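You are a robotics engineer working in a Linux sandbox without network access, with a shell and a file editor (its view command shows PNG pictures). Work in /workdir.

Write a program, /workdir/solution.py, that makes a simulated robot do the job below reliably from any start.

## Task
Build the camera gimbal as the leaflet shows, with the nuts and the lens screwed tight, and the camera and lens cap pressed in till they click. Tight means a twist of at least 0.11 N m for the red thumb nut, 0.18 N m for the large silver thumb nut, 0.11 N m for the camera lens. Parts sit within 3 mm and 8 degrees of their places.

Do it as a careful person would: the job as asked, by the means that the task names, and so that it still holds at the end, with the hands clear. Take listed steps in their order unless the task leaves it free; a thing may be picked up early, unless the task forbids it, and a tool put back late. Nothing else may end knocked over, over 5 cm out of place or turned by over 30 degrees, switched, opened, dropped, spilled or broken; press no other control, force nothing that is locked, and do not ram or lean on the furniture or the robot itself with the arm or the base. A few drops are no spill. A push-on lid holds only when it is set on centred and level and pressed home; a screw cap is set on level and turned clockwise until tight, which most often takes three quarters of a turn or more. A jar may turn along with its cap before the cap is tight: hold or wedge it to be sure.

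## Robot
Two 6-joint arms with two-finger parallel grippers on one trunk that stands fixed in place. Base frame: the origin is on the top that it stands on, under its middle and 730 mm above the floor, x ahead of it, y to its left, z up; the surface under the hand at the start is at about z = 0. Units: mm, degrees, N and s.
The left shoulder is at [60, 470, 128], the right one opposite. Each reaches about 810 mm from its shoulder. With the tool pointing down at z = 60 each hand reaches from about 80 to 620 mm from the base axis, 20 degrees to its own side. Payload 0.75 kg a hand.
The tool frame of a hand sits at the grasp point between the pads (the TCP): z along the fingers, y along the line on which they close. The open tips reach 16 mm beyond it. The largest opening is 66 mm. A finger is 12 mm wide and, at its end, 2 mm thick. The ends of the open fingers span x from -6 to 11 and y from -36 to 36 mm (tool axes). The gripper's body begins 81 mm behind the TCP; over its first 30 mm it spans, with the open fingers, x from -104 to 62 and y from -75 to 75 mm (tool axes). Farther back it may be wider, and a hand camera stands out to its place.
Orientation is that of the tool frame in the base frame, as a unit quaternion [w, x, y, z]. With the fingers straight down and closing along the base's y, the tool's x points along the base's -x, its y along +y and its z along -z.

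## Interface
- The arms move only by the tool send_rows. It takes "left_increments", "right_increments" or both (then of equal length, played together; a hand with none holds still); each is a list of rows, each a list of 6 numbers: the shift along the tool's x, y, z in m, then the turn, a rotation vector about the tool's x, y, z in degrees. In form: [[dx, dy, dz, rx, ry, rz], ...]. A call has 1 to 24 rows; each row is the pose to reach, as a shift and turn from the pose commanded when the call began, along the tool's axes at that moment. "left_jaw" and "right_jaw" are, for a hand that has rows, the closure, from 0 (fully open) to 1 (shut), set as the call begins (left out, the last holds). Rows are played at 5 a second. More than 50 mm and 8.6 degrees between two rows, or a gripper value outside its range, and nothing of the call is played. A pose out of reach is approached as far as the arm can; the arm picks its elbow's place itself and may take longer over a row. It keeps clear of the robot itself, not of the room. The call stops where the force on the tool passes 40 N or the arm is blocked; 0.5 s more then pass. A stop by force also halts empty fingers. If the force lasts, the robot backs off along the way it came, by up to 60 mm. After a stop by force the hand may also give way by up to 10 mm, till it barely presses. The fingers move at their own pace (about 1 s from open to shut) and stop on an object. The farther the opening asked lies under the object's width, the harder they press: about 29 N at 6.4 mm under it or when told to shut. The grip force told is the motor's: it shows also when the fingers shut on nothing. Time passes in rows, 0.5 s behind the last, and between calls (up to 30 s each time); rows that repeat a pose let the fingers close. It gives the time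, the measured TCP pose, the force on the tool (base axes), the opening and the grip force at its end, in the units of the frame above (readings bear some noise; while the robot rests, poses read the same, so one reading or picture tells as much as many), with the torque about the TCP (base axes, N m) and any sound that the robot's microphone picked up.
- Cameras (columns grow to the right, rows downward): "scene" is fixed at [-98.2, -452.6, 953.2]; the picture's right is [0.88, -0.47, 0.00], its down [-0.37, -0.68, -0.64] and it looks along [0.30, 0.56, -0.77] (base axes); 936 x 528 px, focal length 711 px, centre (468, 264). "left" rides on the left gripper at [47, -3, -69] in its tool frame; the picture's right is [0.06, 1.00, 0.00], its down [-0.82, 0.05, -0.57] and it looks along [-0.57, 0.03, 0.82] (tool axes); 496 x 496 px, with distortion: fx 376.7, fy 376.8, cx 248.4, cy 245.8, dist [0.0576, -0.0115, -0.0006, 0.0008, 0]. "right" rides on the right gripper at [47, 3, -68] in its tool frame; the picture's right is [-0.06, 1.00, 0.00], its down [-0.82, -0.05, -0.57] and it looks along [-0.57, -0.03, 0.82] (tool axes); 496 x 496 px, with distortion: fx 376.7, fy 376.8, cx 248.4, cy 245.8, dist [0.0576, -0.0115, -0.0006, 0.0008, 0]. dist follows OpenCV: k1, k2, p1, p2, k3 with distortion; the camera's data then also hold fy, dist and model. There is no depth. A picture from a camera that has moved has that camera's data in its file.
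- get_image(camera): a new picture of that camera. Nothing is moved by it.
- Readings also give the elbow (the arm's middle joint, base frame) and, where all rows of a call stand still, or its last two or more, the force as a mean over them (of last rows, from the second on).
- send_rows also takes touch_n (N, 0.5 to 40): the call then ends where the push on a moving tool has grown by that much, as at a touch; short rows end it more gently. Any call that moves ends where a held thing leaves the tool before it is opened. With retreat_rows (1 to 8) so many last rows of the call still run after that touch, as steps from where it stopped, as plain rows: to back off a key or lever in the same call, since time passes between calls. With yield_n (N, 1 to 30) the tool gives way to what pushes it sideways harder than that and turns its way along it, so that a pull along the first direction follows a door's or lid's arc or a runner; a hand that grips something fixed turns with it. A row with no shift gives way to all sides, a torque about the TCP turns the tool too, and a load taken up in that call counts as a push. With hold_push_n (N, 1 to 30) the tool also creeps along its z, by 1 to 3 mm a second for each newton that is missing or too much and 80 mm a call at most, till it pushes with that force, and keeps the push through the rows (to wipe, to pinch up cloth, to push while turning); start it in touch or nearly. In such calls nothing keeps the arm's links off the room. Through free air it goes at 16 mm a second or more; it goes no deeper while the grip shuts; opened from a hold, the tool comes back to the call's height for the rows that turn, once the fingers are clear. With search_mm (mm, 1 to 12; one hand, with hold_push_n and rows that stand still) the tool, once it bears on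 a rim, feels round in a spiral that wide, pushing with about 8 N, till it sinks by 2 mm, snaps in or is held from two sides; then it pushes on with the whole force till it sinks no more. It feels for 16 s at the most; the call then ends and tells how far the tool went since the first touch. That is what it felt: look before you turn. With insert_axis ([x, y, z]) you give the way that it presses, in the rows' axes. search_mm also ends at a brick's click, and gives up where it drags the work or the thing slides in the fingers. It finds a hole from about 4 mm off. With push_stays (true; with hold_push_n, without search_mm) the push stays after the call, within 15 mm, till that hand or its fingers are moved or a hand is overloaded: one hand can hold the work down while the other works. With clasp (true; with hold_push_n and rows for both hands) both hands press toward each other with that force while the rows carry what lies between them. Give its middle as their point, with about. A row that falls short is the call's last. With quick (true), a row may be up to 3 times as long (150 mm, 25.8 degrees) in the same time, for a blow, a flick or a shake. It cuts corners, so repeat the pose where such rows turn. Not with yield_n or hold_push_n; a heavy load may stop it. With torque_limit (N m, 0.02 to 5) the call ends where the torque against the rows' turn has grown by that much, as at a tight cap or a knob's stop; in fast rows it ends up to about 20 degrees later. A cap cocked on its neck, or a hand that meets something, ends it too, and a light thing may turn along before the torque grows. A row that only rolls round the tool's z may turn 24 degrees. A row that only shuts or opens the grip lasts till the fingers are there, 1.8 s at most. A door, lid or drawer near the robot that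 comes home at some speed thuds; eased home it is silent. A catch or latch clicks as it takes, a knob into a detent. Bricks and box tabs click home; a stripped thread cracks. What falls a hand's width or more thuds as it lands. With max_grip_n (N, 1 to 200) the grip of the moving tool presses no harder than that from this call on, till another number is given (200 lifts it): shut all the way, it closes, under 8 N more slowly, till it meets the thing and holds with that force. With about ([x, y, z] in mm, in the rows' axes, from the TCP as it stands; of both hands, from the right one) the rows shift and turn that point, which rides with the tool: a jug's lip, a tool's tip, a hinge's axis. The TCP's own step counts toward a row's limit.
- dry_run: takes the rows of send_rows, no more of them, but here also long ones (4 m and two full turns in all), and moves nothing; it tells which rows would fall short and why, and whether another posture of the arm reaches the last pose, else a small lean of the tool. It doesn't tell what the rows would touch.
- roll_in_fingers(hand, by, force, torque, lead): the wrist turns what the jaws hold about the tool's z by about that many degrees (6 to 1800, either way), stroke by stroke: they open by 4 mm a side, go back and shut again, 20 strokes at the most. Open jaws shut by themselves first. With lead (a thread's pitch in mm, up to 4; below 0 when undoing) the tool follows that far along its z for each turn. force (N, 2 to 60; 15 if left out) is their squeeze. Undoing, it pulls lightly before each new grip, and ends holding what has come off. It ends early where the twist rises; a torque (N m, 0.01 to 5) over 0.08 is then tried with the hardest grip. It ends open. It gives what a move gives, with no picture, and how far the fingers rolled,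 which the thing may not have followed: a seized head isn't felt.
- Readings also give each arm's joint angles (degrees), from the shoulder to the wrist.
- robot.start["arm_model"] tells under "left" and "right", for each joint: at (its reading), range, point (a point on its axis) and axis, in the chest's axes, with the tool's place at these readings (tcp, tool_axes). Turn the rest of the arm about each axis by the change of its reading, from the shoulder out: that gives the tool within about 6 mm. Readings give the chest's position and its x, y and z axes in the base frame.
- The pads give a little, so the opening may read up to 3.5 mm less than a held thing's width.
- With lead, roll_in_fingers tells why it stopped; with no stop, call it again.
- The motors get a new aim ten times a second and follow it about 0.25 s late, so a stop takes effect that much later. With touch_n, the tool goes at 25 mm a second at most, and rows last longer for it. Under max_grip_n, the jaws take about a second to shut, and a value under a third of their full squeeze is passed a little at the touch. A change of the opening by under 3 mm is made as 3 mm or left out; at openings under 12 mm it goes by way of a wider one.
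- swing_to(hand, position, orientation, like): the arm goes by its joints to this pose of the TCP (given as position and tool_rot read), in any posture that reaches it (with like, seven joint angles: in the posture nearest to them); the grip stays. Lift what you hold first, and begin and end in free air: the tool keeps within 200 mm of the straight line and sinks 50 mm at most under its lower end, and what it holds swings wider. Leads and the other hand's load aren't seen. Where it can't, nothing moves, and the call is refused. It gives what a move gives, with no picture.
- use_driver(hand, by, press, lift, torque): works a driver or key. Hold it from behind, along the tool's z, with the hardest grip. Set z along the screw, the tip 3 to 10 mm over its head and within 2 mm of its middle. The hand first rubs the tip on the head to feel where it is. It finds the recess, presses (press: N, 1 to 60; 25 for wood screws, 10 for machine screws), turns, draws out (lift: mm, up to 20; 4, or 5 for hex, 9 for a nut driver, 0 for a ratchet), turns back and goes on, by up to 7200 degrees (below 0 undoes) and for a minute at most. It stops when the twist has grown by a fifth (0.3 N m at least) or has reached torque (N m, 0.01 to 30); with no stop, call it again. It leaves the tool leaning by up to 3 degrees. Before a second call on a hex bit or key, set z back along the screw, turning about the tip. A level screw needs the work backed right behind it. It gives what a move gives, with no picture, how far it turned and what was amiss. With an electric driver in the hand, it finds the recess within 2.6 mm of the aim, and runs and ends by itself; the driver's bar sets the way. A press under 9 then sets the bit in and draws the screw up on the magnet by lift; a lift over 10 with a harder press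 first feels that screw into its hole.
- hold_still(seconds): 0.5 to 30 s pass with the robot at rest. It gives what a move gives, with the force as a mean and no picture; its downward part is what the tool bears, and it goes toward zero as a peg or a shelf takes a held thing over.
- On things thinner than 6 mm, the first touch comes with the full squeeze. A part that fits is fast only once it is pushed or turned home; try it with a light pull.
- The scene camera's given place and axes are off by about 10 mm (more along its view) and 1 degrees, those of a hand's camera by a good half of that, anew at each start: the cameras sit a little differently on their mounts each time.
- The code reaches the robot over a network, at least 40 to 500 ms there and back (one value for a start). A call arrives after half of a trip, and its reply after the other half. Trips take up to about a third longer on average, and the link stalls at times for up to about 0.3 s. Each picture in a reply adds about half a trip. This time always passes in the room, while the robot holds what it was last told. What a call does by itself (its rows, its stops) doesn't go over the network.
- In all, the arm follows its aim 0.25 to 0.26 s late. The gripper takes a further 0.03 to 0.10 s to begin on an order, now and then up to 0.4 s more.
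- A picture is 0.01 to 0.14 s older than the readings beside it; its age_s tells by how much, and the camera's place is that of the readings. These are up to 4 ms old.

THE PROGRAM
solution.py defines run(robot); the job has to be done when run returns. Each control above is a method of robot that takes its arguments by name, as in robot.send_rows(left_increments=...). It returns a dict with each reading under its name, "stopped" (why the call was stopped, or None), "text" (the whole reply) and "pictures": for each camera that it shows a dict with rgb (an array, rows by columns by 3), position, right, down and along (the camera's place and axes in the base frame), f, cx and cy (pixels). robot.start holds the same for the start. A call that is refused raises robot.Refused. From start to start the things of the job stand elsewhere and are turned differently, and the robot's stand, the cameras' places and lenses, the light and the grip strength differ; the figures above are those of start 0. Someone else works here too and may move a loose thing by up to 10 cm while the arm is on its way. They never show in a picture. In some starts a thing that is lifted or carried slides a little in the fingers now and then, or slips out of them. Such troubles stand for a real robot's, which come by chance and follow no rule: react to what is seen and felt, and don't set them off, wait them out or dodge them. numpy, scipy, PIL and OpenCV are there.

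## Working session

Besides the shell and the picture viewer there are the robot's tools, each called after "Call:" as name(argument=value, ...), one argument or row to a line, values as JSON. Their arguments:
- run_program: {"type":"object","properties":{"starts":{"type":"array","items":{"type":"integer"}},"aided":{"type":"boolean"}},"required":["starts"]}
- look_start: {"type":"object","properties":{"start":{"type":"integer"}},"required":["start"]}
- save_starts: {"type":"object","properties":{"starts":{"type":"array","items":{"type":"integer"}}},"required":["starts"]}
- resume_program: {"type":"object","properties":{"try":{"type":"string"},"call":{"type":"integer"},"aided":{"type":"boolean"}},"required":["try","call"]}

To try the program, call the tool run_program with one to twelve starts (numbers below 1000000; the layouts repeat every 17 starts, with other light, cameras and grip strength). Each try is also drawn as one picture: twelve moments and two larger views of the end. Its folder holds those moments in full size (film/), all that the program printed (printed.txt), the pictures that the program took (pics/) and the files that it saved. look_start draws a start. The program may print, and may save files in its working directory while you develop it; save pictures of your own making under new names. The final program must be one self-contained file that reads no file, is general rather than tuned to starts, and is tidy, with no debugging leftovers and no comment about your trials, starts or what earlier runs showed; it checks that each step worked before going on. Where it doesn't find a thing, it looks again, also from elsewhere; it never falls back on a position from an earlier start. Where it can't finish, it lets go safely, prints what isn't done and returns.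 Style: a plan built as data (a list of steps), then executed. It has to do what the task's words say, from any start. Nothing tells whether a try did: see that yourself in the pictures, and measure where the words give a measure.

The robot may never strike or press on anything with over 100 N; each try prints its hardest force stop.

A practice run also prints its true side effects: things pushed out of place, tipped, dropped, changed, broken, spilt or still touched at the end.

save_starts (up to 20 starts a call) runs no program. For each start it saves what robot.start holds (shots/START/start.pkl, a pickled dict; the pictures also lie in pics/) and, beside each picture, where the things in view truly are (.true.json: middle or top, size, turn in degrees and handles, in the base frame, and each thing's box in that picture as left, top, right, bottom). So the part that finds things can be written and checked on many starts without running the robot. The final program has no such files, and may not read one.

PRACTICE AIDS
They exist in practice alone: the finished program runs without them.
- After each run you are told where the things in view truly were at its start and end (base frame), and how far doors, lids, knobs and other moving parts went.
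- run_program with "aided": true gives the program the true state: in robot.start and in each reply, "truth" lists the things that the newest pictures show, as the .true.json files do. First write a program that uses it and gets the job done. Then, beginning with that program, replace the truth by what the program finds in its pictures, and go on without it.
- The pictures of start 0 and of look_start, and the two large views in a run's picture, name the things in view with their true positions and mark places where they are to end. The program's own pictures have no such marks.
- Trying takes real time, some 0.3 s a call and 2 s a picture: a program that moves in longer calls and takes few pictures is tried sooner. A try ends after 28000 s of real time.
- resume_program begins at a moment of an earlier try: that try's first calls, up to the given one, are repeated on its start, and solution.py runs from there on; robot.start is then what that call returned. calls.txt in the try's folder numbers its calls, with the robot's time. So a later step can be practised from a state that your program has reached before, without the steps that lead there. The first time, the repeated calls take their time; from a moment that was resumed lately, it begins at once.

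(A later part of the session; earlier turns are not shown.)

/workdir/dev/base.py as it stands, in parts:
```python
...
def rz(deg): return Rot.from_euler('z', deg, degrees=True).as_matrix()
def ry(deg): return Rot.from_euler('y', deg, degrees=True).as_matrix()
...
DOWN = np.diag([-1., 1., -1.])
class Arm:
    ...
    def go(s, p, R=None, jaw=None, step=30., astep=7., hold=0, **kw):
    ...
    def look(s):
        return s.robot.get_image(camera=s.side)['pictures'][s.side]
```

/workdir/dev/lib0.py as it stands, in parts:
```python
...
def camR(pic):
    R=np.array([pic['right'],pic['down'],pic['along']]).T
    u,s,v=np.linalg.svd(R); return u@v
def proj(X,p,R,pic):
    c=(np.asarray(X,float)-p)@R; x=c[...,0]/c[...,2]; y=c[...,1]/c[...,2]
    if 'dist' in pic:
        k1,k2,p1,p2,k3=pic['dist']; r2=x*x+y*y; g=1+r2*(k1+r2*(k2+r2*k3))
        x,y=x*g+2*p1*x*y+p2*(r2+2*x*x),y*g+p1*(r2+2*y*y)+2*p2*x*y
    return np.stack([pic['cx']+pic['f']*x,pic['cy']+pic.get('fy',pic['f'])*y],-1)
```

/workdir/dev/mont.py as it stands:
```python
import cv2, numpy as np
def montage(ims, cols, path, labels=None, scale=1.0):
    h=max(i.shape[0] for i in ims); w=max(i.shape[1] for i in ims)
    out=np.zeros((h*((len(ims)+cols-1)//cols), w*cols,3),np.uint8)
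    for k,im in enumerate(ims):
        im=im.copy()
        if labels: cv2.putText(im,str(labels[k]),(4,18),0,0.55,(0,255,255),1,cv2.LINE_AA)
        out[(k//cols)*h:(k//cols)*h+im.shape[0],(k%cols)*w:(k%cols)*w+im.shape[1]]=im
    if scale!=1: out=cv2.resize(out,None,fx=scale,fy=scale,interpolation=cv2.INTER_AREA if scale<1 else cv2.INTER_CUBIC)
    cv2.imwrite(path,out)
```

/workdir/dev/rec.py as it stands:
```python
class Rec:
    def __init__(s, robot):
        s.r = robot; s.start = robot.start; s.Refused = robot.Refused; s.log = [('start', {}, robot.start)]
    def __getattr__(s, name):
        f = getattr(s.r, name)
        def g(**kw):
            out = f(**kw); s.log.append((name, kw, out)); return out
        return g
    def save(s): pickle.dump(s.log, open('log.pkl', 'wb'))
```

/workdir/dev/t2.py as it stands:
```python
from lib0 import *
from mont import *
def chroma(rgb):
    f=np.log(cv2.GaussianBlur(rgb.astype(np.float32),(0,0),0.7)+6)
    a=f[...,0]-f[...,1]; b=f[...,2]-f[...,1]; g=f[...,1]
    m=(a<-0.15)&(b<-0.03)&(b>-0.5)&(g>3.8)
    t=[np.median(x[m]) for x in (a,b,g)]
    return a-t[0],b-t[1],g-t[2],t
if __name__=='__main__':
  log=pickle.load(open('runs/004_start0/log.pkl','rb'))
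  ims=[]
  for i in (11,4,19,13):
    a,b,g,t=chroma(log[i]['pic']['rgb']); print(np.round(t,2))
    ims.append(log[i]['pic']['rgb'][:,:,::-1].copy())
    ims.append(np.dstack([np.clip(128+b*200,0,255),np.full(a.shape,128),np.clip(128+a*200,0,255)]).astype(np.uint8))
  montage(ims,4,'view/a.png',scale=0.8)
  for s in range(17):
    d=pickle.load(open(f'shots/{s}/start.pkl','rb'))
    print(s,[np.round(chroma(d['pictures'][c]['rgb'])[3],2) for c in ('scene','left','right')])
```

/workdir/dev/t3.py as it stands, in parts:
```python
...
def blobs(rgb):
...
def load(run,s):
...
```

View /workdir/view/a.png

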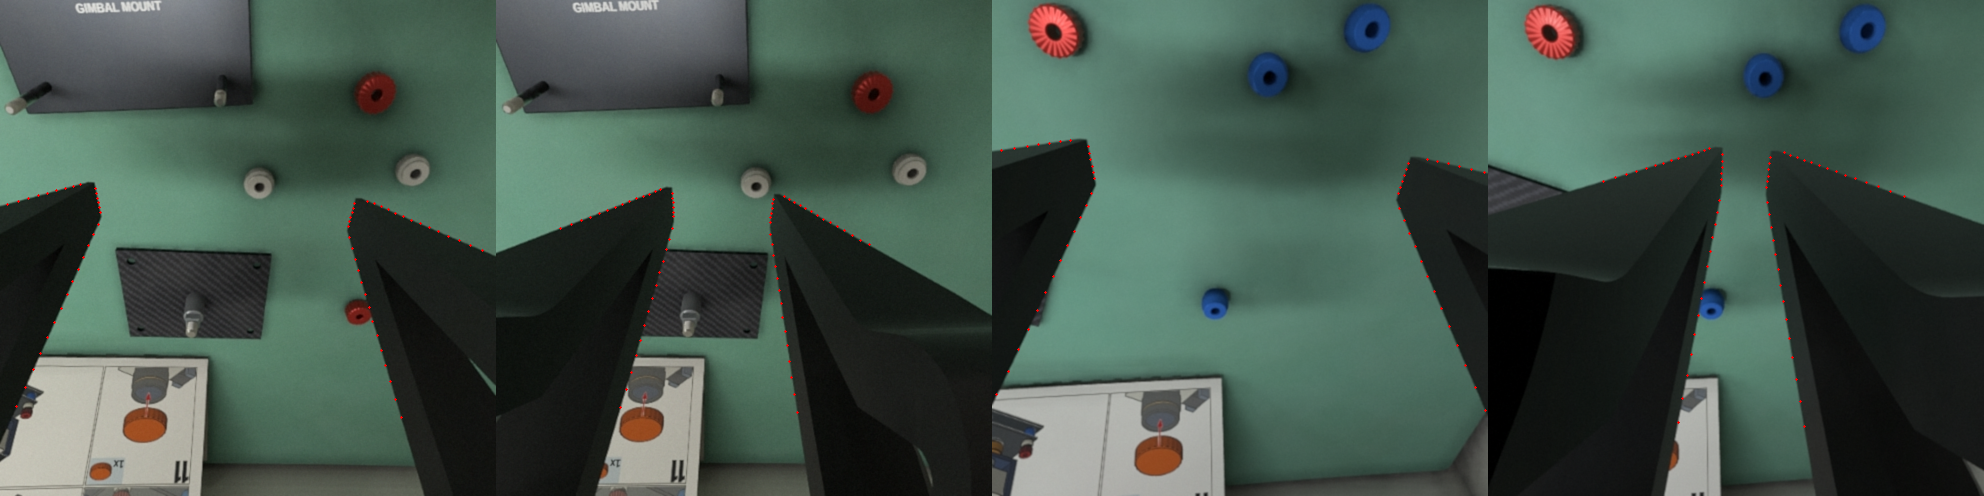

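```bash
cd /workdir; cat > dev/e4.py <<'EOF'
def run(robot):
    robot=Rec(robot)
    L = Arm(robot, 'left'); Rr = Arm(robot,'right')
    def goto(a,p,R):
        r=a.go(p,R,step=45,astep=8,hold=1)
        if np.linalg.norm(a.cp-a.p)>12:
            print('off',a.cp.round(),a.p,r['stopped'],r['text'].split('chest axes')[-1][50:],r['text'].split('clock')[0]); a.cp,a.cR=a.p.copy(),a.R.copy()
    def view(A,target,yaw,tilt,dist):
        R=rz(yaw)@ry(-tilt)@DOWN
        c=np.array(target,float)-R@np.array([-0.57,0,0.82])*dist
        p=c-R@np.array([47,0,-69.])
        goto(A,np.r_[p[:2],max(p[2],110)],R); goto(A,p,R); A.look(); goto(A,np.r_[p[:2],max(p[2],110)],R)
    goto(Rr,[330,-250,200],DOWN)
    view(Rr,[360,-121,35],48,15,165); view(Rr,[360,-121,35],48,-30,170); view(Rr,[360,-121,35],90,5,170); view(Rr,[360,-121,45],138,0,150)
    view(Rr,[484,-83,25],0,18,150); view(Rr,[484,-83,25],90,15,150);view(Rr,[484,-83,25],45,5,150)
    view(Rr,[245,-108,15],100,25,135); view(Rr,[245,-108,15],60,-25,130)
    view(Rr,[456,-240,6],60,22,135); view(Rr,[456,-240,6],0,-20,125)
    view(Rr,[479,11,10],70,15,150)
    view(Rr,[77,-62,6],120,20,135)
    goto(Rr,[250,-200,110],rz(90)@DOWN)
    for yaw in (0,60,90,130,170,210):
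        for tgt in ([77,-62,18],[110,-62,18],[72,-137,30],[150,-62,18]):
            R=rz(yaw)@DOWN
            r=robot.dry_run(right_increments=[[float(x) for x in np.r_[Rr.cR.T@(tgt-Rr.cp)/1000,Rot.from_matrix(Rr.cR.T@R).as_rotvec(degrees=True)]]])
            print(yaw,tgt,r['text'])
    goto(Rr,[300,-400,250],DOWN)
    view(L,[267,248,25],6,18,185); view(L,[267,248,25],6,-33,190); view(L,[267,248,25],-60,15,185)
    view(L,[462,280,20],-20,15,125); view(L,[462,280,20],0,-15,170); view(L,[462,280,20],-70,10,125)
    view(L,[357,322,6],-10,25,125); view(L,[300,379,6],0,25,125); view(L,[299,5,8],-90,25,125);  view(L,[479,11,10],-50,20,135)
    robot.save()
EOF
cat dev/base.py dev/rec.py dev/e4.py > solution.py
```

```text
(no output)
```

Call:
run_program(
  starts=[0],
)

```text
start 0: the program ran to its end; ended at 145 s after 119 calls; force stops 0; side effects: none; picture: runs/006_start0/film.png
truly, at the start (base frame, mm): gimbal mounting plate middle [267.0, 248.0, 24.0], turned 96.0 degrees; tall blue damper middle [299.0, 5.0, 8.0], turned 125.0 degrees; short white damper middle [357.0, 322.0, 6.0], turned 93.0 degrees; tall blue damper middle [224.0, -6.0, 8.0], turned -95.0 degrees; short white damper middle [136.0, 360.0, 6.0], turned -109.0 degrees; tall blue damper middle [351.0, -31.0, 8.0], turned 71.0 degrees; short white damper middle [375.0, 134.0, 6.0], turned 172.0 degrees; tall blue damper middle [431.0, 83.0, 8.0], turned 125.0 degrees; short white damper middle [343.0, 415.0, 6.0], turned 126.0 degrees; floating plate middle [462.0, 280.0, 20.0], turned -90.0 degrees; pan motor middle [479.0, 11.0, 10.0], turned -144.0 degrees; gimbal yoke middle [360.0, -121.0, 33.0], turned 138.0 degrees; red thumb nut middle [300.0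, 379.0, 6.0], turned 64.0 degrees; red thumb nut middle [400.0, 28.0, 6.0], turned -59.0 degrees; red thumb nut middle [405.0, -35.0, 6.0], turned 101.0 degrees; red thumb nut middle [468.0, 411.0, 6.0], turned -3.0 degrees
truly, at the end (base frame, mm): gimbal mounting plate middle [267.0, 248.0, 24.0], turned 96.0 degrees; tall blue damper middle [299.0, 5.0, 8.0], turned 125.0 degrees; short white damper middle [357.0, 322.0, 6.0], turned 93.0 degrees; tall blue damper middle [224.0, -6.0, 8.0], turned -95.0 degrees; short white damper middle [136.0, 360.0, 6.0], turned -109.0 degrees; tall blue damper middle [351.0, -31.0, 8.0], turned 71.0 degrees; short white damper middle [375.0, 134.0, 6.0], turned 172.0 degrees; tall blue damper middle [431.0, 83.0, 8.0], turned 125.0 degrees; short white damper middle [343.0, 415.0, 6.0], turned 126.0 degrees; floating plate middle [462.0, 280.0, 20.0], turned -90.0 degrees; pan motor middle [479.0, 11.0, 10.0], turned -144.0 degrees; gimbal yoke middle [360.0, -121.0, 33.0], turned 138.0 degrees; red thumb nut middle [300.0, 379.0, 6.0], turned 64.0 degrees; red thumb nut middle [400.0, 28.0, 6.0], turned -59.0 degrees; red thumb nut middle [405.0, -35.0, 6.0], turned 101.0 degrees; red thumb nut middle [468.0, 411.0, 6.0], turned -3.0 degrees
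(row 1: the arm would meet the robot's body; short by 92.0 mm and 31.0 degrees; no clear posture reaches the last pose from here; it does with the tool turned by [5.0, 30.0, 1.0] degrees about the base axes)
170 [110, -62, 18] right hand would fall short: row 1 (row 1: the arm would meet the robot's body; short by 58.0 mm and 22.0 degrees; no clear posture reaches the last pose from here; it does with the tool turned by [3.0, 15.0, 1.0] degrees about the base axes)
170 [72, -137, 30] right hand would fall short: row 1 (row 1: the arm would meet the robot's body; short by 71.0 mm and 28.0 degrees; no clear posture reaches the last pose from here; it does with the tool turned by [-17.0, 25.0, 1.0] degrees about the base axes)
170 [150, -62, 18] right hand would fall short: row 1 (row 1: the arm would meet the robot's body; short by 8.0 mm and 4.0 degrees; no clear posture reaches the last pose from here; it does with the tool turned by [-9.0, 12.0, 0.0] degrees about the base axes)
210 [77, -62, 18] right hand would fall short: row 1 (row 1: the arm would meet the robot's body; short by 92.0 mm and 46.0 degrees; no clear posture reaches the last pose from here; it does with the tool turned by [8.0, 29.0, 1.0] degrees about the base axes)
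210 [110, -62, 18] right hand would fall short: row 1 (row 1: the arm would meet the robot's body; short by 57.0 mm and 32.0 degrees; no clear posture reaches the last pose from here; it does with the tool turned by [4.0, 14.0, 1.0] degrees about the base axes)
210 [72, -137, 30] right hand would fall short: row 1 (row 1: the arm would meet the robot's body; short by 70.0 mm and 41.0 degrees; no clear posture reaches the last pose from here; it does with the tool turned by [26.0, 15.0, 1.0] degrees about the base axes)
210 [150, -62, 18] right hand would fall short: row 1 (row 1: the arm would meet the robot's body; short by 8.0 mm and 5.0 degrees; no clear posture reaches the last pose from here; it does with the tool turned by [13.0, 8.0, 0.0] degrees about the base axes)
off [432. 291. 110.] [429.3 292.3  96.7] None 0]] 
off [432. 280. 110.] [433.6 279.6 122.5] None 0]] 
off [452. 308. 110.] [451.  307.5  96. ] None 0]] 
off [321. 328.  26.] [326.6 327.7  41.7] None 0]] 
off [321. 328. 110.] [316.8 329.9  98.4] None 0]] 
off [299.  41.  28.] [304.3  38.5  42.1] None 0]] 
off [299.  41. 110.] [297.1  44.7  89.2] None 0]] 
off [452.  43. 110.] [451.7  40.9 127. ] None 0]] 
off [452.  43. 110.] [450.7  44.8  88.7] None 0]]
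```

```bash
cd /workdir; cat runs/006_start0/printed.txt | sed -e 's/right hand would fall short: row 1 (row 1: //' -e "s/the arm would meet the robot's body/BODY/" -e 's/no clear posture reaches the last pose from here; it does with the tool turned by/LEAN/' -e 's/degrees about the base axes)//' | cut -c1-130 | head -42;  python3 -c "
import pickle,sys; sys.path.insert(0,'dev')
from mont import *
log=pickle.load(open('runs/006_start0/log.pkl','rb'))
P=[r['pictures'][kw['camera']]['rgb'] for n,kw,r in log if n=='get_image']
ims=[cv2.rotate((255*(p[:,:,::-1]/255.)**0.7).astype(np.uint8),cv2.ROTATE_180)[50:430,58:438] for p in P]
montage(ims,5,'view/a.png',list(range(len(ims))))
"
```

```text
off [ 318. -168.  110.] [ 316.9 -172.1   96.1] None 0]] 
off [ 355. -127.  121.] [ 355.1 -124.1  135.7] None 0]] 
off [ 360. -177.  110.] [ 358.1 -178.3   95.5] None 0]] 
off [ 389. -147.  110.] [ 390.  -146.5  127.4] None 0]] 
off [431. -83. 110.] [429.6 -85.6  83. ] None 0]] 
off [ 484. -134.  110.] [ 483.8 -132.6  134.4] None 0]] 
off [ 484. -134.  110.] [ 483.8 -133.6   95.5] None 0]] 
off [ 454. -113.   75.] [ 456.5 -111.8   92.1] None 0]] 
off [ 253. -152.  110.] [ 248.8 -156.6   96.7] None 0]] 
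off [ 241. -116.  110.] [ 244.3 -113.8  121.7] None 0]] 
off [ 241. -116.  110.] [ 240.3 -116.4   92.4] None 0]] 
off [ 434. -278.   33.] [ 435.8 -271.8   55. ] None 0]] 
off [ 434. -278.  110.] [ 430.1 -278.7   91. ] None 0]] 
off [ 445. -240.  110.] [ 446.6 -240.   123.5] None 0]] 
off [ 445. -240.  110.] [ 443.4 -240.9   91.4] None 0]] 
off [462. -37. 110.] [463.  -39.1 130.6] None 0]] 
off [462. -37. 110.] [459.8 -36.   87.3] None 0]] 
off [ 98. -99. 110.] [109.  -94.6 113.9] None 0]] 
off [ 98. -99.  35.] [101.6 -97.1  73.1] None 0]] 
off [ 98. -99. 110.] [  96.9 -104.6   93.8] None 0]] 
0 [77, -62, 18] BODY; short by 92.0 mm and 35.0 degrees; LEAN [0.0, 30.0, 1.0] 
0 [110, -62, 18] BODY; short by 57.0 mm and 23.0 degrees; LEAN [0.0, 15.0, 1.0] 
0 [72, -137, 30] BODY; short by 70.0 mm and 31.0 degrees; LEAN [0.0, 30.0, 1.0] 
0 [150, -62, 18] BODY; short by 7.0 mm and 3.0 degrees; LEAN [-11.0, 11.0, 0.0] 
60 [77, -62, 18] BODY; short by 91.0 mm and 12.0 degrees; LEAN [-8.0, 29.0, 1.0] 
60 [110, -62, 18] BODY; short by 58.0 mm and 8.0 degrees; LEAN [-4.0, 14.0, 1.0] 
60 [72, -137, 30] BODY; short by 70.0 mm and 10.0 degrees; LEAN [-8.0, 29.0, 1.0] 
60 [150, -62, 18] BODY; short by 9.0 mm and 1.0 degrees; LEAN [-13.0, 7.0, 0.0] 
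90 [77, -62, 18] BODY; short by 91.0 mm and 0.0 degrees; LEAN [0.0, 30.0, 1.0] 
90 [110, -62, 18] BODY; short by 58.0 mm and 0.0 degrees; LEAN [0.0, 15.0, 1.0] 
90 [72, -137, 30] BODY; short by 70.0 mm and 0.0 degrees; LEAN [0.0, 30.0, 1.0] 
90 [150, -62, 18] BODY; short by 9.0 mm and 0.0 degrees; LEAN [-11.0, 11.0, 0.0] 
130 [77, -62, 18] BODY; short by 91.0 mm and 15.0 degrees; LEAN [3.0, 30.0, 1.0] 
130 [110, -62, 18] BODY; short by 58.0 mm and 11.0 degrees; LEAN [1.0, 15.0, 1.0] 
130 [72, -137, 30] BODY; short by 70.0 mm and 14.0 degrees; LEAN [3.0, 30.0, 1.0] 
130 [150, -62, 18] BODY; short by 7.0 mm and 2.0 degrees; LEAN [-10.0, 11.0, 0.0] 
170 [77, -62, 18] BODY; short by 92.0 mm and 31.0 degrees; LEAN [5.0, 30.0, 1.0] 
170 [110, -62, 18] BODY; short by 58.0 mm and 22.0 degrees; LEAN [3.0, 15.0, 1.0] 
170 [72, -137, 30] BODY; short by 71.0 mm and 28.0 degrees; LEAN [-17.0, 25.0, 1.0] 
170 [150, -62, 18] BODY; short by 8.0 mm and 4.0 degrees; LEAN [-9.0, 12.0, 0.0] 
210 [77, -62, 18] BODY; short by 92.0 mm and 46.0 degrees; LEAN [8.0, 29.0, 1.0] 
210 [110, -62, 18] BODY; short by 57.0 mm and 32.0 degrees; LEAN [4.0, 14.0, 1.0] 
```

View /workdir/view/a.png

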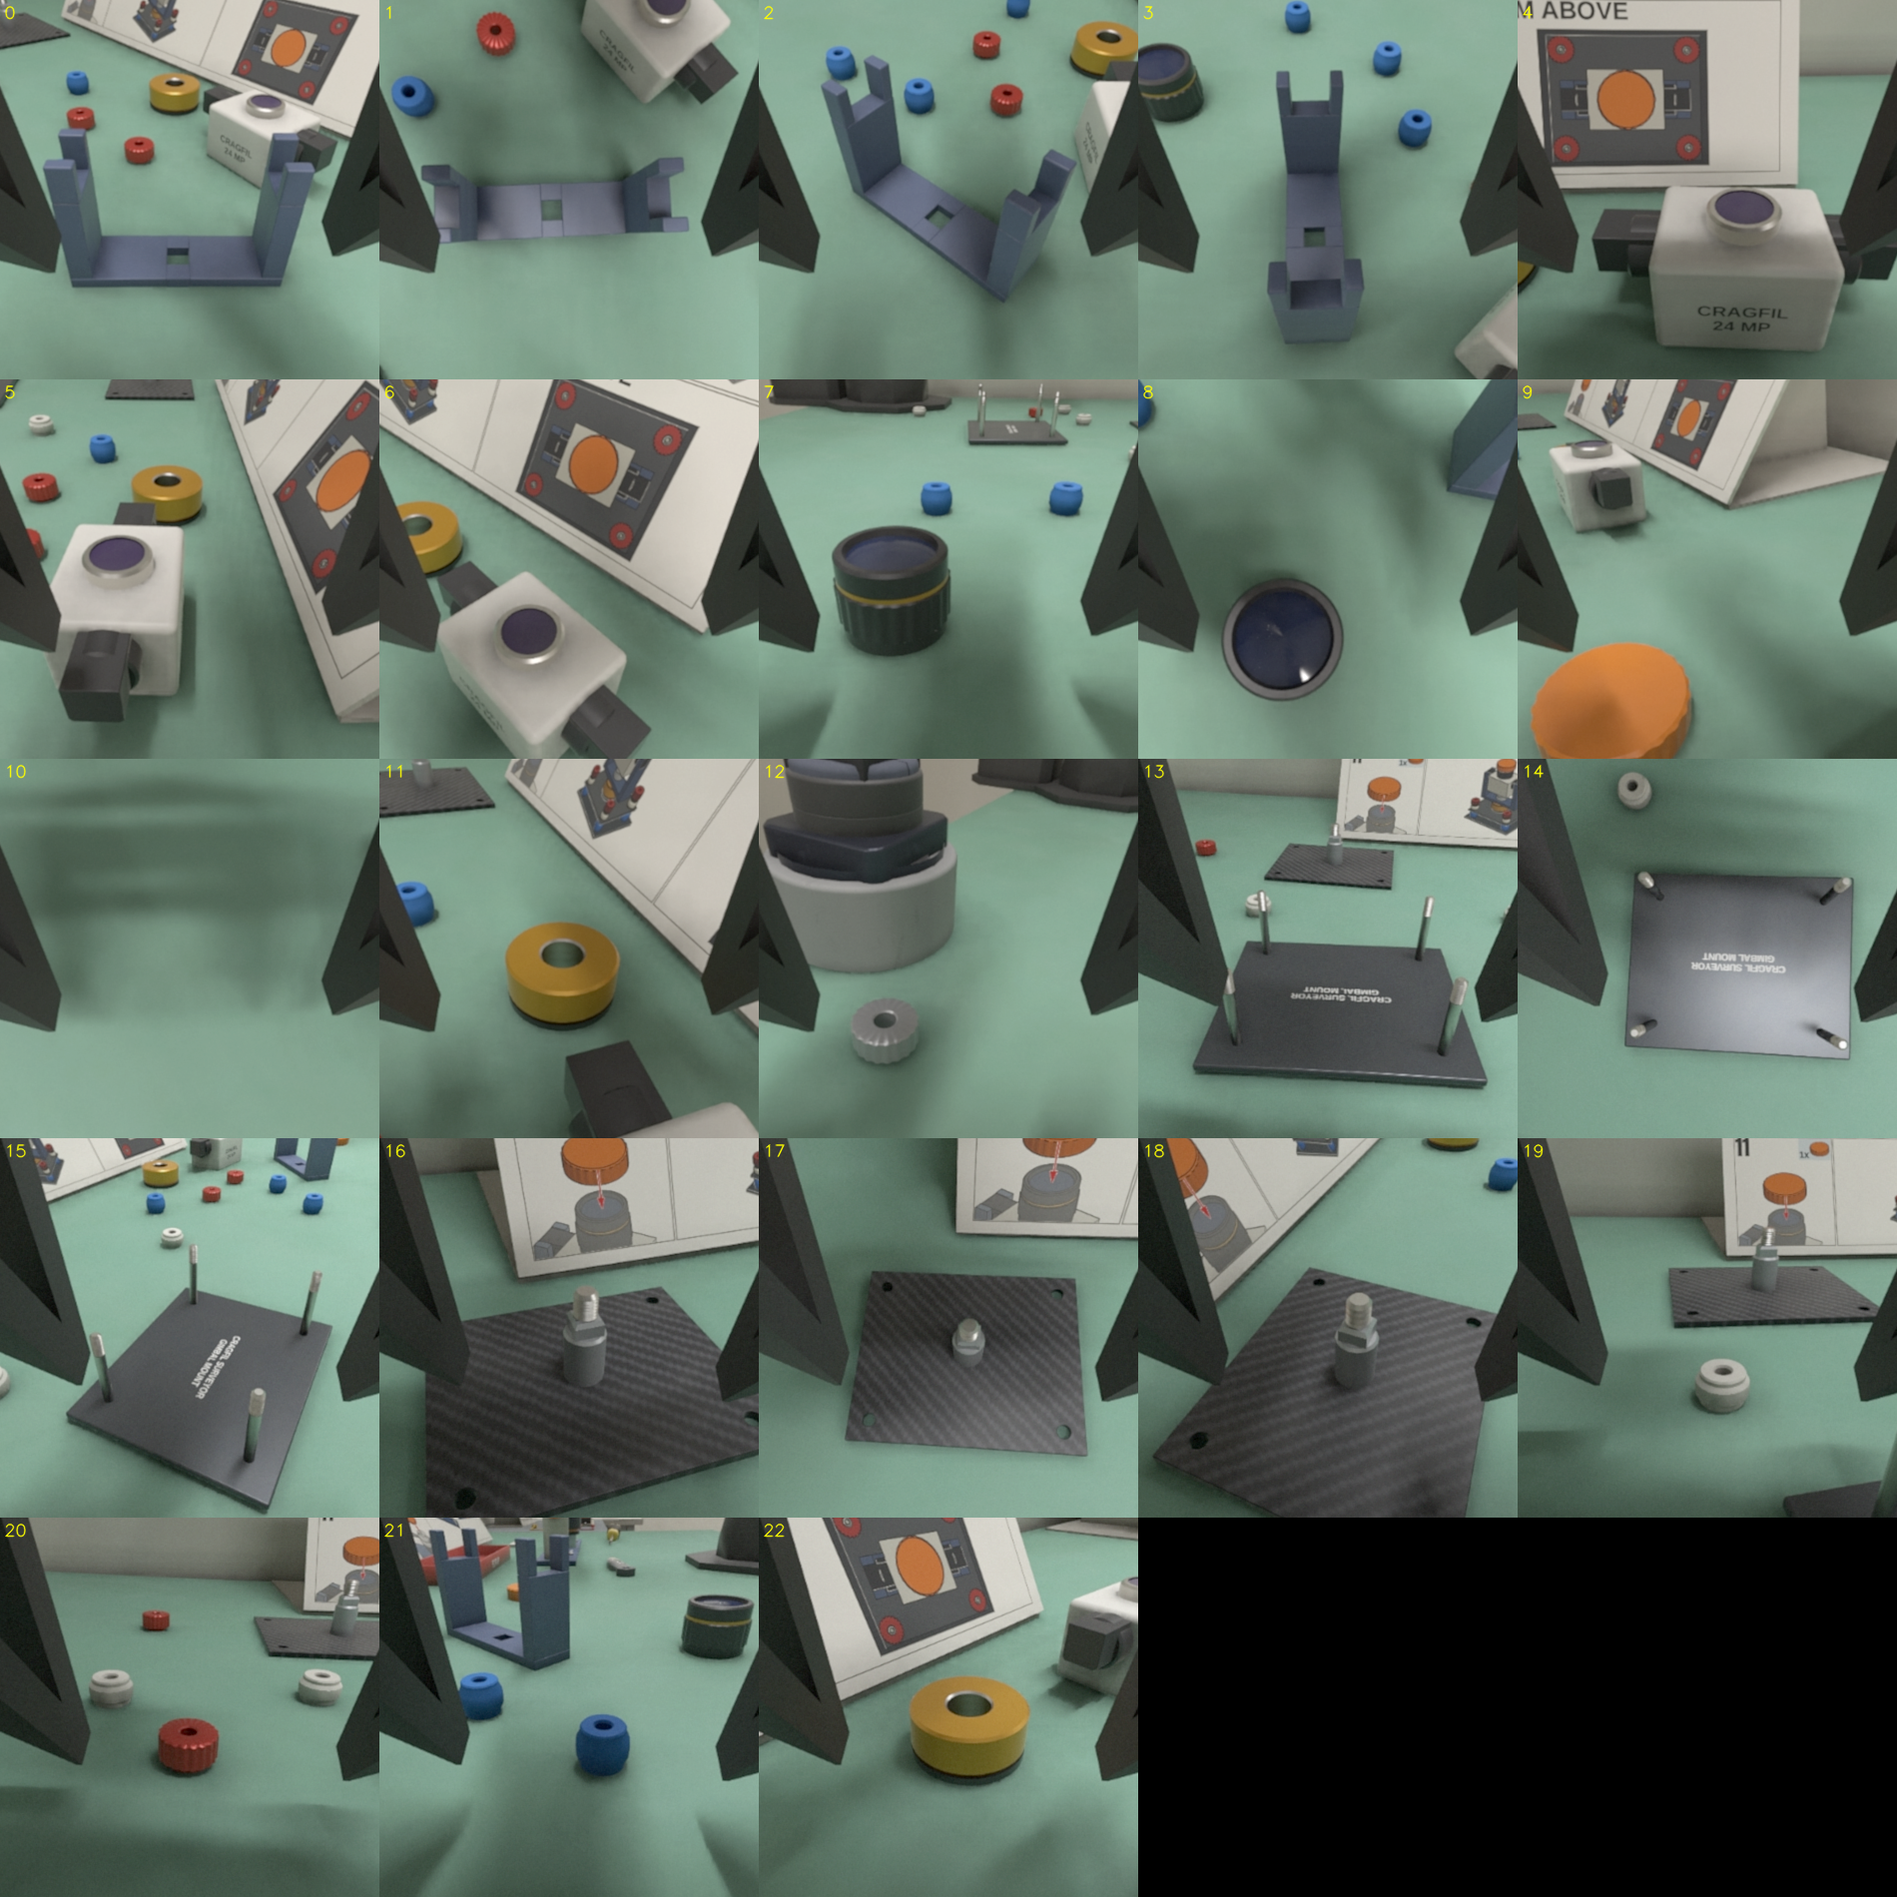

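```bash
mkdir -p /workdir/src; cd /workdir
cat > src/10_geom.py <<'EOF'
# ---------------------------------------------------------------- geometry
# Millimetres and degrees throughout; a pose is a 4x4 matrix.

def turn(vector):
    """Rotation matrix of a rotation vector."""
    return cv2.Rodrigues(np.radians(np.asarray(vector, float)))[0]


def turn_vector(rotation):
    return Rotation.from_matrix(rotation).as_rotvec(degrees=True)


def rot_y(angle):
    c, s = math.cos(math.radians(angle)), math.sin(math.radians(angle))
    return np.array([[c, 0, s], [0, 1, 0], [-s, 0, c]])


def rot_z(angle):
    c, s = math.cos(math.radians(angle)), math.sin(math.radians(angle))
    return np.array([[c, -s, 0], [s, c, 0], [0, 0, 1]])


def pose(position=(0, 0, 0), rotation=np.eye(3)):
    result = np.eye(4)
    result[:3, :3], result[:3, 3] = rotation, position
    return result


def inverse(frame):
    return pose(-frame[:3, :3].T @ frame[:3, 3], frame[:3, :3].T)


def apply(frame, points):
    return np.asarray(points, float) @ frame[:3, :3].T + frame[:3, 3]


def nudge(step):
    """Pose of a shift followed by a rotation vector."""
    return pose(step[:3], turn(step[3:]))


def difference(a, b):
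    """The step that leads from pose a to pose b, along a's axes."""
    between = inverse(a) @ b
    return np.r_[between[:3, 3], turn_vector(between[:3, :3])]


def raised(frame, height):
    return pose((0, 0, height)) @ frame


def yaw_of(frame):
    return math.degrees(math.atan2(frame[1, 0], frame[0, 0]))


def tilt_of(frame):
    return math.degrees(math.acos(min(1.0, abs(frame[2, 2]))))


def wrap(angle, period=360.0):
    return (angle + period / 2) % period - period / 2


def nearest_rotation(matrix):
    u, _, v = np.linalg.svd(matrix)
    return u @ v


def tool_rotation(yaw, lean=0.0):
    """Fingers down, the hand camera looking toward yaw; lean swings the tips that way too."""
    return rot_z(yaw) @ rot_y(180 - lean)


# ---------------------------------------------------------------- kinematics

UPPER_ARM = np.array([60.0, 0.0, 300.0])
FOREARM = 300.0
HAND = 199.8


def forward(joints, shoulder):
    upper = rot_z(joints[0]) @ rot_y(joints[1])
    fore = upper @ rot_y(joints[2])
    tool = fore @ rot_z(joints[3]) @ rot_y(joints[4]) @ rot_z(joints[5])
    return pose(shoulder + upper @ UPPER_ARM + FOREARM * fore[:, 2] + HAND * tool[:, 2], tool)


def wrist_of(tool):
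    return tool[:3, 3] - HAND * tool[:3, 2]


def joints_for(tool, shoulder):
    """Elbow-up joint angles of a tool pose; a stretched arm where it is out of reach."""
    wrist = wrist_of(tool) - shoulder
    span, upper = np.linalg.norm(wrist), np.linalg.norm(UPPER_ARM)
    crank = math.atan2(UPPER_ARM[0], UPPER_ARM[2])
    at_shoulder = math.acos(min(1.0, (upper**2 + span**2 - FOREARM**2) / (2 * upper * span)))
    at_elbow = math.acos(max(-1.0, (upper**2 + FOREARM**2 - span**2) / (2 * upper * FOREARM)))
    arm = np.degrees([math.atan2(wrist[1], wrist[0]),
                      math.atan2(math.hypot(*wrist[:2]), wrist[2]) - at_shoulder - crank,
                      math.pi - at_elbow + crank])
    rest = (rot_z(arm[0]) @ rot_y(arm[1] + arm[2])).T @ tool[:3, :3]
    return np.r_[arm, np.degrees([math.atan2(rest[1, 2], rest[0, 2]), math.acos(min(1.0, rest[2, 2])),
                                  math.atan2(rest[2, 1], -rest[2, 0])])]


EOF
cat > src/00_head.py <<'EOF'
"""Builds the camera gimbal of the leaflet."""

import itertools
import math
from collections import namedtuple

import cv2
import numpy as np
from scipy.ndimage import gaussian_filter1d, map_coordinates
from scipy.optimize import least_squares
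from scipy.spatial import ConvexHull
from scipy.spatial.transform import Rotation

EOF
cat > dev/vis0.py <<'EOF'
class Solid:
    def __init__(self, points, creases=True):
        self.points = np.asarray(points, float)
        hull = ConvexHull(self.points)
        self.planes = np.unique(hull.equations.round(6), axis=0)
        ends, sides = [], []
        for face, (corners, neighbours) in enumerate(zip(hull.simplices, hull.neighbors)):
            for k, other in enumerate(neighbours):
                if other > face and hull.equations[face, :3] @ hull.equations[other, :3] < 0.9999:
                    ends.append(np.delete(corners, k)); sides.append(hull.equations[[face, other]])
        self.ends, self.sides = np.array(ends), np.array(sides)
        self.sharp = creases & ((self.sides[:, 0, :3] * self.sides[:, 1, :3]).sum(1) < 0.6)
    def outline(self, eye, spacing):
        front = self.sides[..., :3] @ eye + self.sides[..., 3] > 0
        idx = np.flatnonzero((front[:, 0] != front[:, 1]) | (front[:, 0] & self.sharp))
        a, b = self.points[self.ends[idx, 0]], self.points[self.ends[idx, 1]]
        n = np.maximum(1, np.round(np.linalg.norm(b - a, axis=1) / spacing)).astype(int)
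        e = np.repeat(idx, n); t = np.concatenate([(np.arange(k) + .5) / k for k in n])
        return e, t
    def at(self, e, t, points=None):
        P = self.points if points is None else points
        a, b = P[self.ends[e, 0]], P[self.ends[e, 1]]
        return a + t[:, None] * (b - a), (b - a) / np.linalg.norm(b - a, axis=1)[:, None]
    def hides(self, X, eye, margin=0.):
        d0 = X @ self.planes[:, :3].T + self.planes[:, 3] - margin
        d1 = self.planes[:, :3] @ eye + self.planes[:, 3] - margin
        with np.errstate(divide='ignore', invalid='ignore'):
            t = d0 / (d0 - d1)
        enter = np.where(d1 < d0, t, 0).max(1).clip(0); leave = np.where(d1 > d0, t, 1).min(1).clip(None, 1)
        return enter < leave
def box(x, y, z): return np.array(list(itertools.product(x, y, z)), float)
def lathe(profile, at=(0, 0), n=32):
    a = np.arange(n) * 2 * np.pi / n
    return np.concatenate([np.c_[at[0] + r * np.cos(a), at[1] + r * np.sin(a), np.full(n, z)] for r, z in profile])
def fingers(w):
    h = w / 2
    P = np.array([[-33.4, 8.7, -70], [-1.8, 0, 16.1], [8.1, 0, 16.1], [8.1, 1.7, 16.1], [-1.8, 1.7, 16.1], [25, 40, -70], [25, 8.7, -70], [-33.4, 40, -70]])
    return [Solid((P + [0, h, 0]) * [1, s, 1]) for s in (1, -1)]
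def features(rgb):
    f = np.log(cv2.GaussianBlur(rgb.astype(np.float32), (0, 0), 0.7) + 6)
    a = f[..., 0] - f[..., 1]; b = f[..., 2] - f[..., 1]; g = f[..., 1]
    m = (a < -0.15) & (b < -0.03) & (b > -0.5) & (g > 3.8)
    t = np.median(rgb[m], axis=0); t = t / np.linalg.norm(t)
    L = rgb @ t
    return np.dstack([rgb - L[..., None] * t, 0.2 * L]).astype(np.float32)
def edges(F, U, N, L):
    t = np.arange(-L - 2, L + 2.01, .5); T = np.c_[-N[:, 1], N[:, 0]]
    P = U[:, None, None] + t[None, :, None, None] * N[:, None, None] + np.array([-1.5, -.5, .5, 1.5])[None, None, :, None] * T[:, None, None]
    P = P.reshape(len(U), -1, 2).astype(np.float32)
    v = cv2.remap(F, P[..., 0], P[..., 1], cv2.INTER_LINEAR, borderMode=cv2.BORDER_REPLICATE).reshape(len(U), len(t), 4, -1).mean(2)
    d = np.linalg.norm(gaussian_filter1d(v, 1.5, axis=1, order=1, mode='nearest'), axis=2) * 2
    peak = np.zeros_like(d, bool); peak[:, 1:-1] = (d[:, 1:-1] > d[:, :-2]) & (d[:, 1:-1] >= d[:, 2:])
    sc = np.where(peak & (abs(t) <= L), np.minimum(d, 6) * np.exp(-(t / L) ** 2) + 0.01 * d, 0)
    k = np.clip(sc.argmax(1), 1, len(t) - 2); i = np.arange(len(U)); a, b, c = d[i, k - 1], d[i, k], d[i, k + 1]
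    return t[k] + .5 * np.clip(.5 * (a - c) / np.minimum(a - 2 * b + c, -1e-6), -1, 1), np.where(sc.max(1) > 0, b, 0)
EOF
cat > dev/t7.py <<'EOF'
# joint BA of start 0 over runs 005, 006 -> calibrated views for shape measurement
import sys
exec(open('src/00_head.py').read()+open('src/10_geom.py').read())
from lib0 import proj,camR,qm,pickle,json
from t3 import blobs
T=[(t['name'].split()[0 if 'red' in t['name'] else 1],np.array(t['centre'])) for t in json.load(open('shots/0/pics/000_scene.true.json'))['things'] if 'damper' in t['name'] or 'red' in t['name']]
X0=np.array([t[1] for t in T]);V=[]
def add(run,side,pic,p,w,st):
    Rc=nearest_rotation(np.array(st['arm_model'][side]['tool_axes'])@camR(st['pictures'][side]))
    sh=np.array([60,470.*(1 if side=='left' else -1),0])+st['chest position']
    q=joints_for(pose(p,camR(pic)@Rc.T),sh)
    U=proj(X0,pic['position'],camR(pic),pic);dep=(X0-pic['position'])@camR(pic)[:,2];obs=[]
    for k,uv,ar in blobs(pic['rgb']):
        d=np.array([np.linalg.norm(U[j]-uv) if T[j][0]==k and dep[j]>0 else 1e9 for j in range(len(T))]); j=np.argsort(d)
        if d[j[0]]<60 and d[j[1]]>1.6*d[j[0]]: obs.append((j[0],uv))
    V.append(dict(run=run,side=side,q=q,sh=sh,Rc=Rc,obs=obs,pic=pic,w=w))
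for run in ('005','006'):
    log=pickle.load(open(f'runs/{run}_start0/log.pkl','rb'));st=log[0][2];n0=len(V)
    for n,kw,r in log:
        if n=='send_rows': last=r
        if n=='get_image': s=kw['camera'];add(run,s,r['pictures'][s],last[s+'_position'],last[s+'_width'],st)
for l in pickle.load(open('runs/004_start0/log.pkl','rb')): add('004',l['side'],l['pic'],l['p'],l['w'],st)
M0={'left':[5.39,4.77,-1.92,-.27,.61,-.24],'right':[0,1.91,1.9,.04,-.53,-.03]}
def cam(v,x):
    c=x[:15] if v['side']=='left' else x[15:30]
    t=forward(v['q']+c[:6],v['sh']+c[6:9])
    return t,t@pose(np.array([47,-3 if v['side']=='left' else 3,-68.5])+c[9:12],v['Rc']@turn(c[12:15]))
def res(x,o=False):
    X=X0+np.c_[x[30:].reshape(-1,2),np.zeros(len(X0))];r=[]
    for v in V:
        if v['obs']:
            C=cam(v,x)[1]; r.append(proj(X[[o[0] for o in v['obs']]],C[:3,3],C[:3,:3],v['pic'])-np.array([o[1] for o in v['obs']]))
    if o: return np.concatenate(r)
    return np.r_[np.concatenate(r).ravel(),x[30:],(x[9:15]-M0['left'])*3,(x[24:30]-M0['right'])*3,x[:9]/10,x[15:24]/10]
f=least_squares(res,np.zeros(30+2*len(X0)),loss='soft_l1',f_scale=.5)
np.set_printoptions(suppress=True,precision=2,linewidth=200)
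print(f.x[:15],f.x[15:30],f.x[30:],np.percentile(np.linalg.norm(res(f.x,True),axis=1),[50,90]))
for v in V: v['tool'],v['cam']=cam(v,f.x)
pickle.dump(([v for v in V if v['run']!='005'],X0+np.c_[f.x[30:].reshape(-1,2),np.zeros(len(X0))],T),open('dev/views0.pkl','wb'))
EOF
python3 dev/t7.py
```

```text
[-0.34  0.4  -0.18  1.03 -0.07 -0.42 -0.22 -0.56  0.1   5.36  4.81 -1.84 -0.29  0.58 -0.31] [ 0.77  0.26 -0.15 -2.53 -0.15  0.51 -0.38  1.67 -1.11 -0.26  1.83  2.    0.06 -0.44  0.13] [ 0.12  0.03 -0.11 -0.47 -0.28 -0.7  -0.38  0.78  0.06 -0.26 -0.05  0.26  0.26  0.15  0.38 -0.03  0.28  0.66 -0.16 -0.28  0.29  0.2  -0.48 -0.16] [0.33 0.83]
```

```bash
cd /workdir; cat > dev/t8.py <<'EOF'
import sys
exec(open('src/00_head.py').read()+open('src/10_geom.py').read()+open('dev/vis0.py').read())
from lib0 import proj,pickle
from mont import montage
np.set_printoptions(suppress=True,precision=2,linewidth=200)
V,X0,T=pickle.load(open('dev/views0.pkl','rb'))
PM=(1,-1)
def disc(r,z,at=(0,0)): return lathe([(r,z),(r,z+.02)],at,24)
SH={
'base':(lambda t,sx,sy,r,L,W,h:[box((-L,L),(-W,W),(0,t))]+[lathe([(r,t),(r,h-1),(r-.8,h)],(a*sx,b*sy),12) for a in PM for b in PM],[5,48,37,2.5,62,50,47],[267,248,96]),
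'float':(lambda t,sx,sy,rh,L,W,r1,z1,s,z2,r3,h:[box((-L,L),(-W,W),(0,t)),lathe([(r1,t),(r1,z1)]),box((-s,s),(-s,s),(z1,z2)),lathe([(r3,z2),(r3,h-1),(r3-1,h)],n=16)]+[disc(rh,t,(a*sx,b*sy)) for a in PM for b in PM],[3,48,37,3.2,56,46,7.5,22,5,28,4,40],[462,280,-90]),
'yoke':(lambda t,L,W,xi,z1,h,sl,hs:[box((-L,L),(-W,W),(0,t)),box((-hs,hs),(-hs,hs),(t,t+.02))]+[box((a*xi,a*L),(-W,W),(t,z1)) for a in PM]+[box((a*xi,a*L),(b*sl,b*W),(z1,h)) for a in PM for b in PM],[6,48,14,38,52,66,8.5,5.5],[360,-121,138]),
'cam':(lambda L,W,h,r,hm,rg,TL,TW,z0,z1,c:[np.r_[box((-L,L),(-W+c,W-c),(c,h-c)),box((-L+c,L-c),(-W,W),(c,h-c)),box((-L+c,L-c),(-W+c,W-c),(0,h))],lathe([(r,h),(r,hm)]),disc(rg,hm)]+[box((a*L,a*TL),(-TW,TW),(z0,z1)) for a in PM],[27,21,42,11,46,8.5,48,8,16,32,1.5],[484,-83,88]),
'lens':(lambda r,h,rg,r2,z2:[lathe([(r,z2),(r,h)]),lathe([(r2,0),(r2,z2)]),disc(rg,h)],[17,28,14,17.5,19],[245,-108,0]),
'cap':(lambda r,h:[lathe([(r,0),(r,h)])],[20,10],[456,-240,0]),
'motor':(lambda r,h,rh,z0:[lathe([(r,z0),(r,h)]),disc(rh,h)],[21,20,8,3],[479,11,0]),
'silver':(lambda r,h,rh:[lathe([(r,0),(r,h)]),disc(rh,h)],[13,12,4.5],[77,-62,0]),
'red':(lambda r,h,rh:[lathe([(r,0),(r,h)]),disc(rh,h)],[10,12,3],[*X0[8,:2],0]),
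'white':(lambda r,h,rh,r0,z1,z2:[lathe([(r0,0),(r,z1),(r,z2),(r0,h)]),disc(rh,h)],[9,12,3,7.3,3,9],[*X0[1,:2],0]),
'blue':(lambda r,h,rh,r0,z1,z2:[lathe([(r0,0),(r,z1),(r,z2),(r0,h)]),disc(rh,h)],[9,16,3,7.3,4,12],[*X0[0,:2],0]),
}
def run(name,nshow=4):
    fn,p0,x0=SH[name]; x=np.r_[x0,p0].astype(float); x00=x.copy()
    def P(x): return pose((x[0],x[1],0),rot_z(x[2]))
    W=[]
    for v in V:
        c=apply(inverse(v['cam']),[x[0],x[1],15]); 
        if c[2]>0 and np.linalg.norm(c)<(260 if name in('base','float','yoke') else 200) and max(abs(c[:2]/c[2]))<.5: v['F']=features(v['pic']['rgb']); W.append(v)
    for L in (25,15,10,6,4,3,2,2) if name in('cam','lens','cap','silver') else (6,4,3,2,2):
        S=[Solid(p) for p in fn(*x[3:])]; obs=[]
        for v in W:
            eye=apply(inverse(P(x)),v['cam'][:3,3]); FG=fingers(v['w']); pr=lambda X:proj(apply(P(x),X),v['cam'][:3,3],v['cam'][:3,:3],v['pic'])
            for si,s in enumerate(S):
                e,t=s.outline(eye,2); X,D=s.at(e,t); ok=np.ones(len(X),bool)
                for o in S:
                    if o is not s: ok&=~o.hides(X,eye,-.05)
                ti=inverse(v['tool'])
                for g in FG: ok&=~g.hides(apply(ti@P(x),X),apply(ti,v['cam'][:3,3]),1.)
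                U=pr(X); D=pr(X+.1*D)-U; D/=np.linalg.norm(D,axis=1)[:,None]; N=np.c_[D[:,1],-D[:,0]]
                ok&=(U>5).all(1)&(U<490).all(1)
                if not ok.any(): continue
                d,q=edges(v['F'],U[ok],N[ok],L); g=q>.8
                obs.append((v,si,e[ok][g],t[ok][g],(U[ok]+d[:,None]*N[ok])[g],N[ok][g]))
        def res(y):
            pts=fn(*y[3:]); r=[((proj(apply(P(y),S[si].at(e,t,pts[si])[0]),v['cam'][:3,3],v['cam'][:3,:3],v['pic'])-E)*N).sum(1) for v,si,e,t,E,N in obs]
            return np.r_[np.concatenate(r),(y-x00)[3:]*(10 if L>8 else .5),(y-x00)[:3]*.01]
        f=least_squares(res,x,loss='cauchy',f_scale=max(.7,L/4),max_nfev=8); x=f.x
    print(name,len(W),dict(zip(['x','y','yaw']+list(fn.__code__.co_varnames[:len(p0)]),x.round(2).tolist())),np.percentile(abs(f.fun),[50,80]))
    ims=[];pts=fn(*x[3:])
    for v in W[:nshow]:
        U=np.concatenate([proj(apply(P(x),S[si].at(e,t,pts[si])[0]),v['cam'][:3,3],v['cam'][:3,:3],v['pic']) for vv,si,e,t,E,N in obs if vv is v])
        c=(U.min(0)+U.max(0))/2; k=480/((U.max(0)-U.min(0)).max()+20); M=np.array([[-k,0,240+k*c[0]],[0,-k,240+k*c[1]]])
        im=cv2.warpAffine((255*(v['pic']['rgb'][:,:,::-1]/255.)**.7).astype(np.uint8),M,(480,480),flags=cv2.INTER_CUBIC)
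        for u in U@M[:,:2].T+M[:,2]: cv2.circle(im,tuple(np.round(u*8).astype(int)),8,(0,255,255),-1,cv2.LINE_AA,3)
        ims.append(im)
    return ims
n=int(sys.argv[1]);ims=[]
for name in sys.argv[2:]: ims+=run(name,n)
montage(ims,4,'view/a.png')
EOF
python3 dev/t8.py 4 base float yoke cam
```

```text
base 5 {'x': 267.22, 'y': 247.47, 'yaw': 96.23, 't': 5.08, 'sx': 45.96, 'sy': 35.85, 'r': 2.29, 'L': 61.66, 'W': 49.62, 'h': 46.58} [0.45 1.03]
float 7 {'x': 462.1, 'y': 280.07, 'yaw': -90.04, 't': 2.63, 'sx': 45.83, 'sy': 35.75, 'rh': 2.99, 'L': 55.74, 'W': 45.74, 'r1': 7.36, 'z1': 21.96, 's': 4.94, 'z2': 27.51, 'r3': 3.39, 'h': 42.04} [0.38 0.83]
yoke 7 {'x': 360.39, 'y': -121.27, 'yaw': 137.67, 't': 4.78, 'L': 47.75, 'W': 13.84, 'xi': 38.12, 'z1': 48.72, 'h': 64.75, 'sl': 8.53, 'hs': 5.28} [0.38 0.77]
cam 5 {'x': 480.01, 'y': -85.12, 'yaw': 87.87, 'L': 21.74, 'W': 13.11, 'h': 42.71, 'r': 10.76, 'hm': 48.55, 'rg': 18.4, 'TL': 47.59, 'TW': 8.33, 'z0': 23.84, 'z1': 30.39, 'c': -5.1} [0.81 1.69]
```

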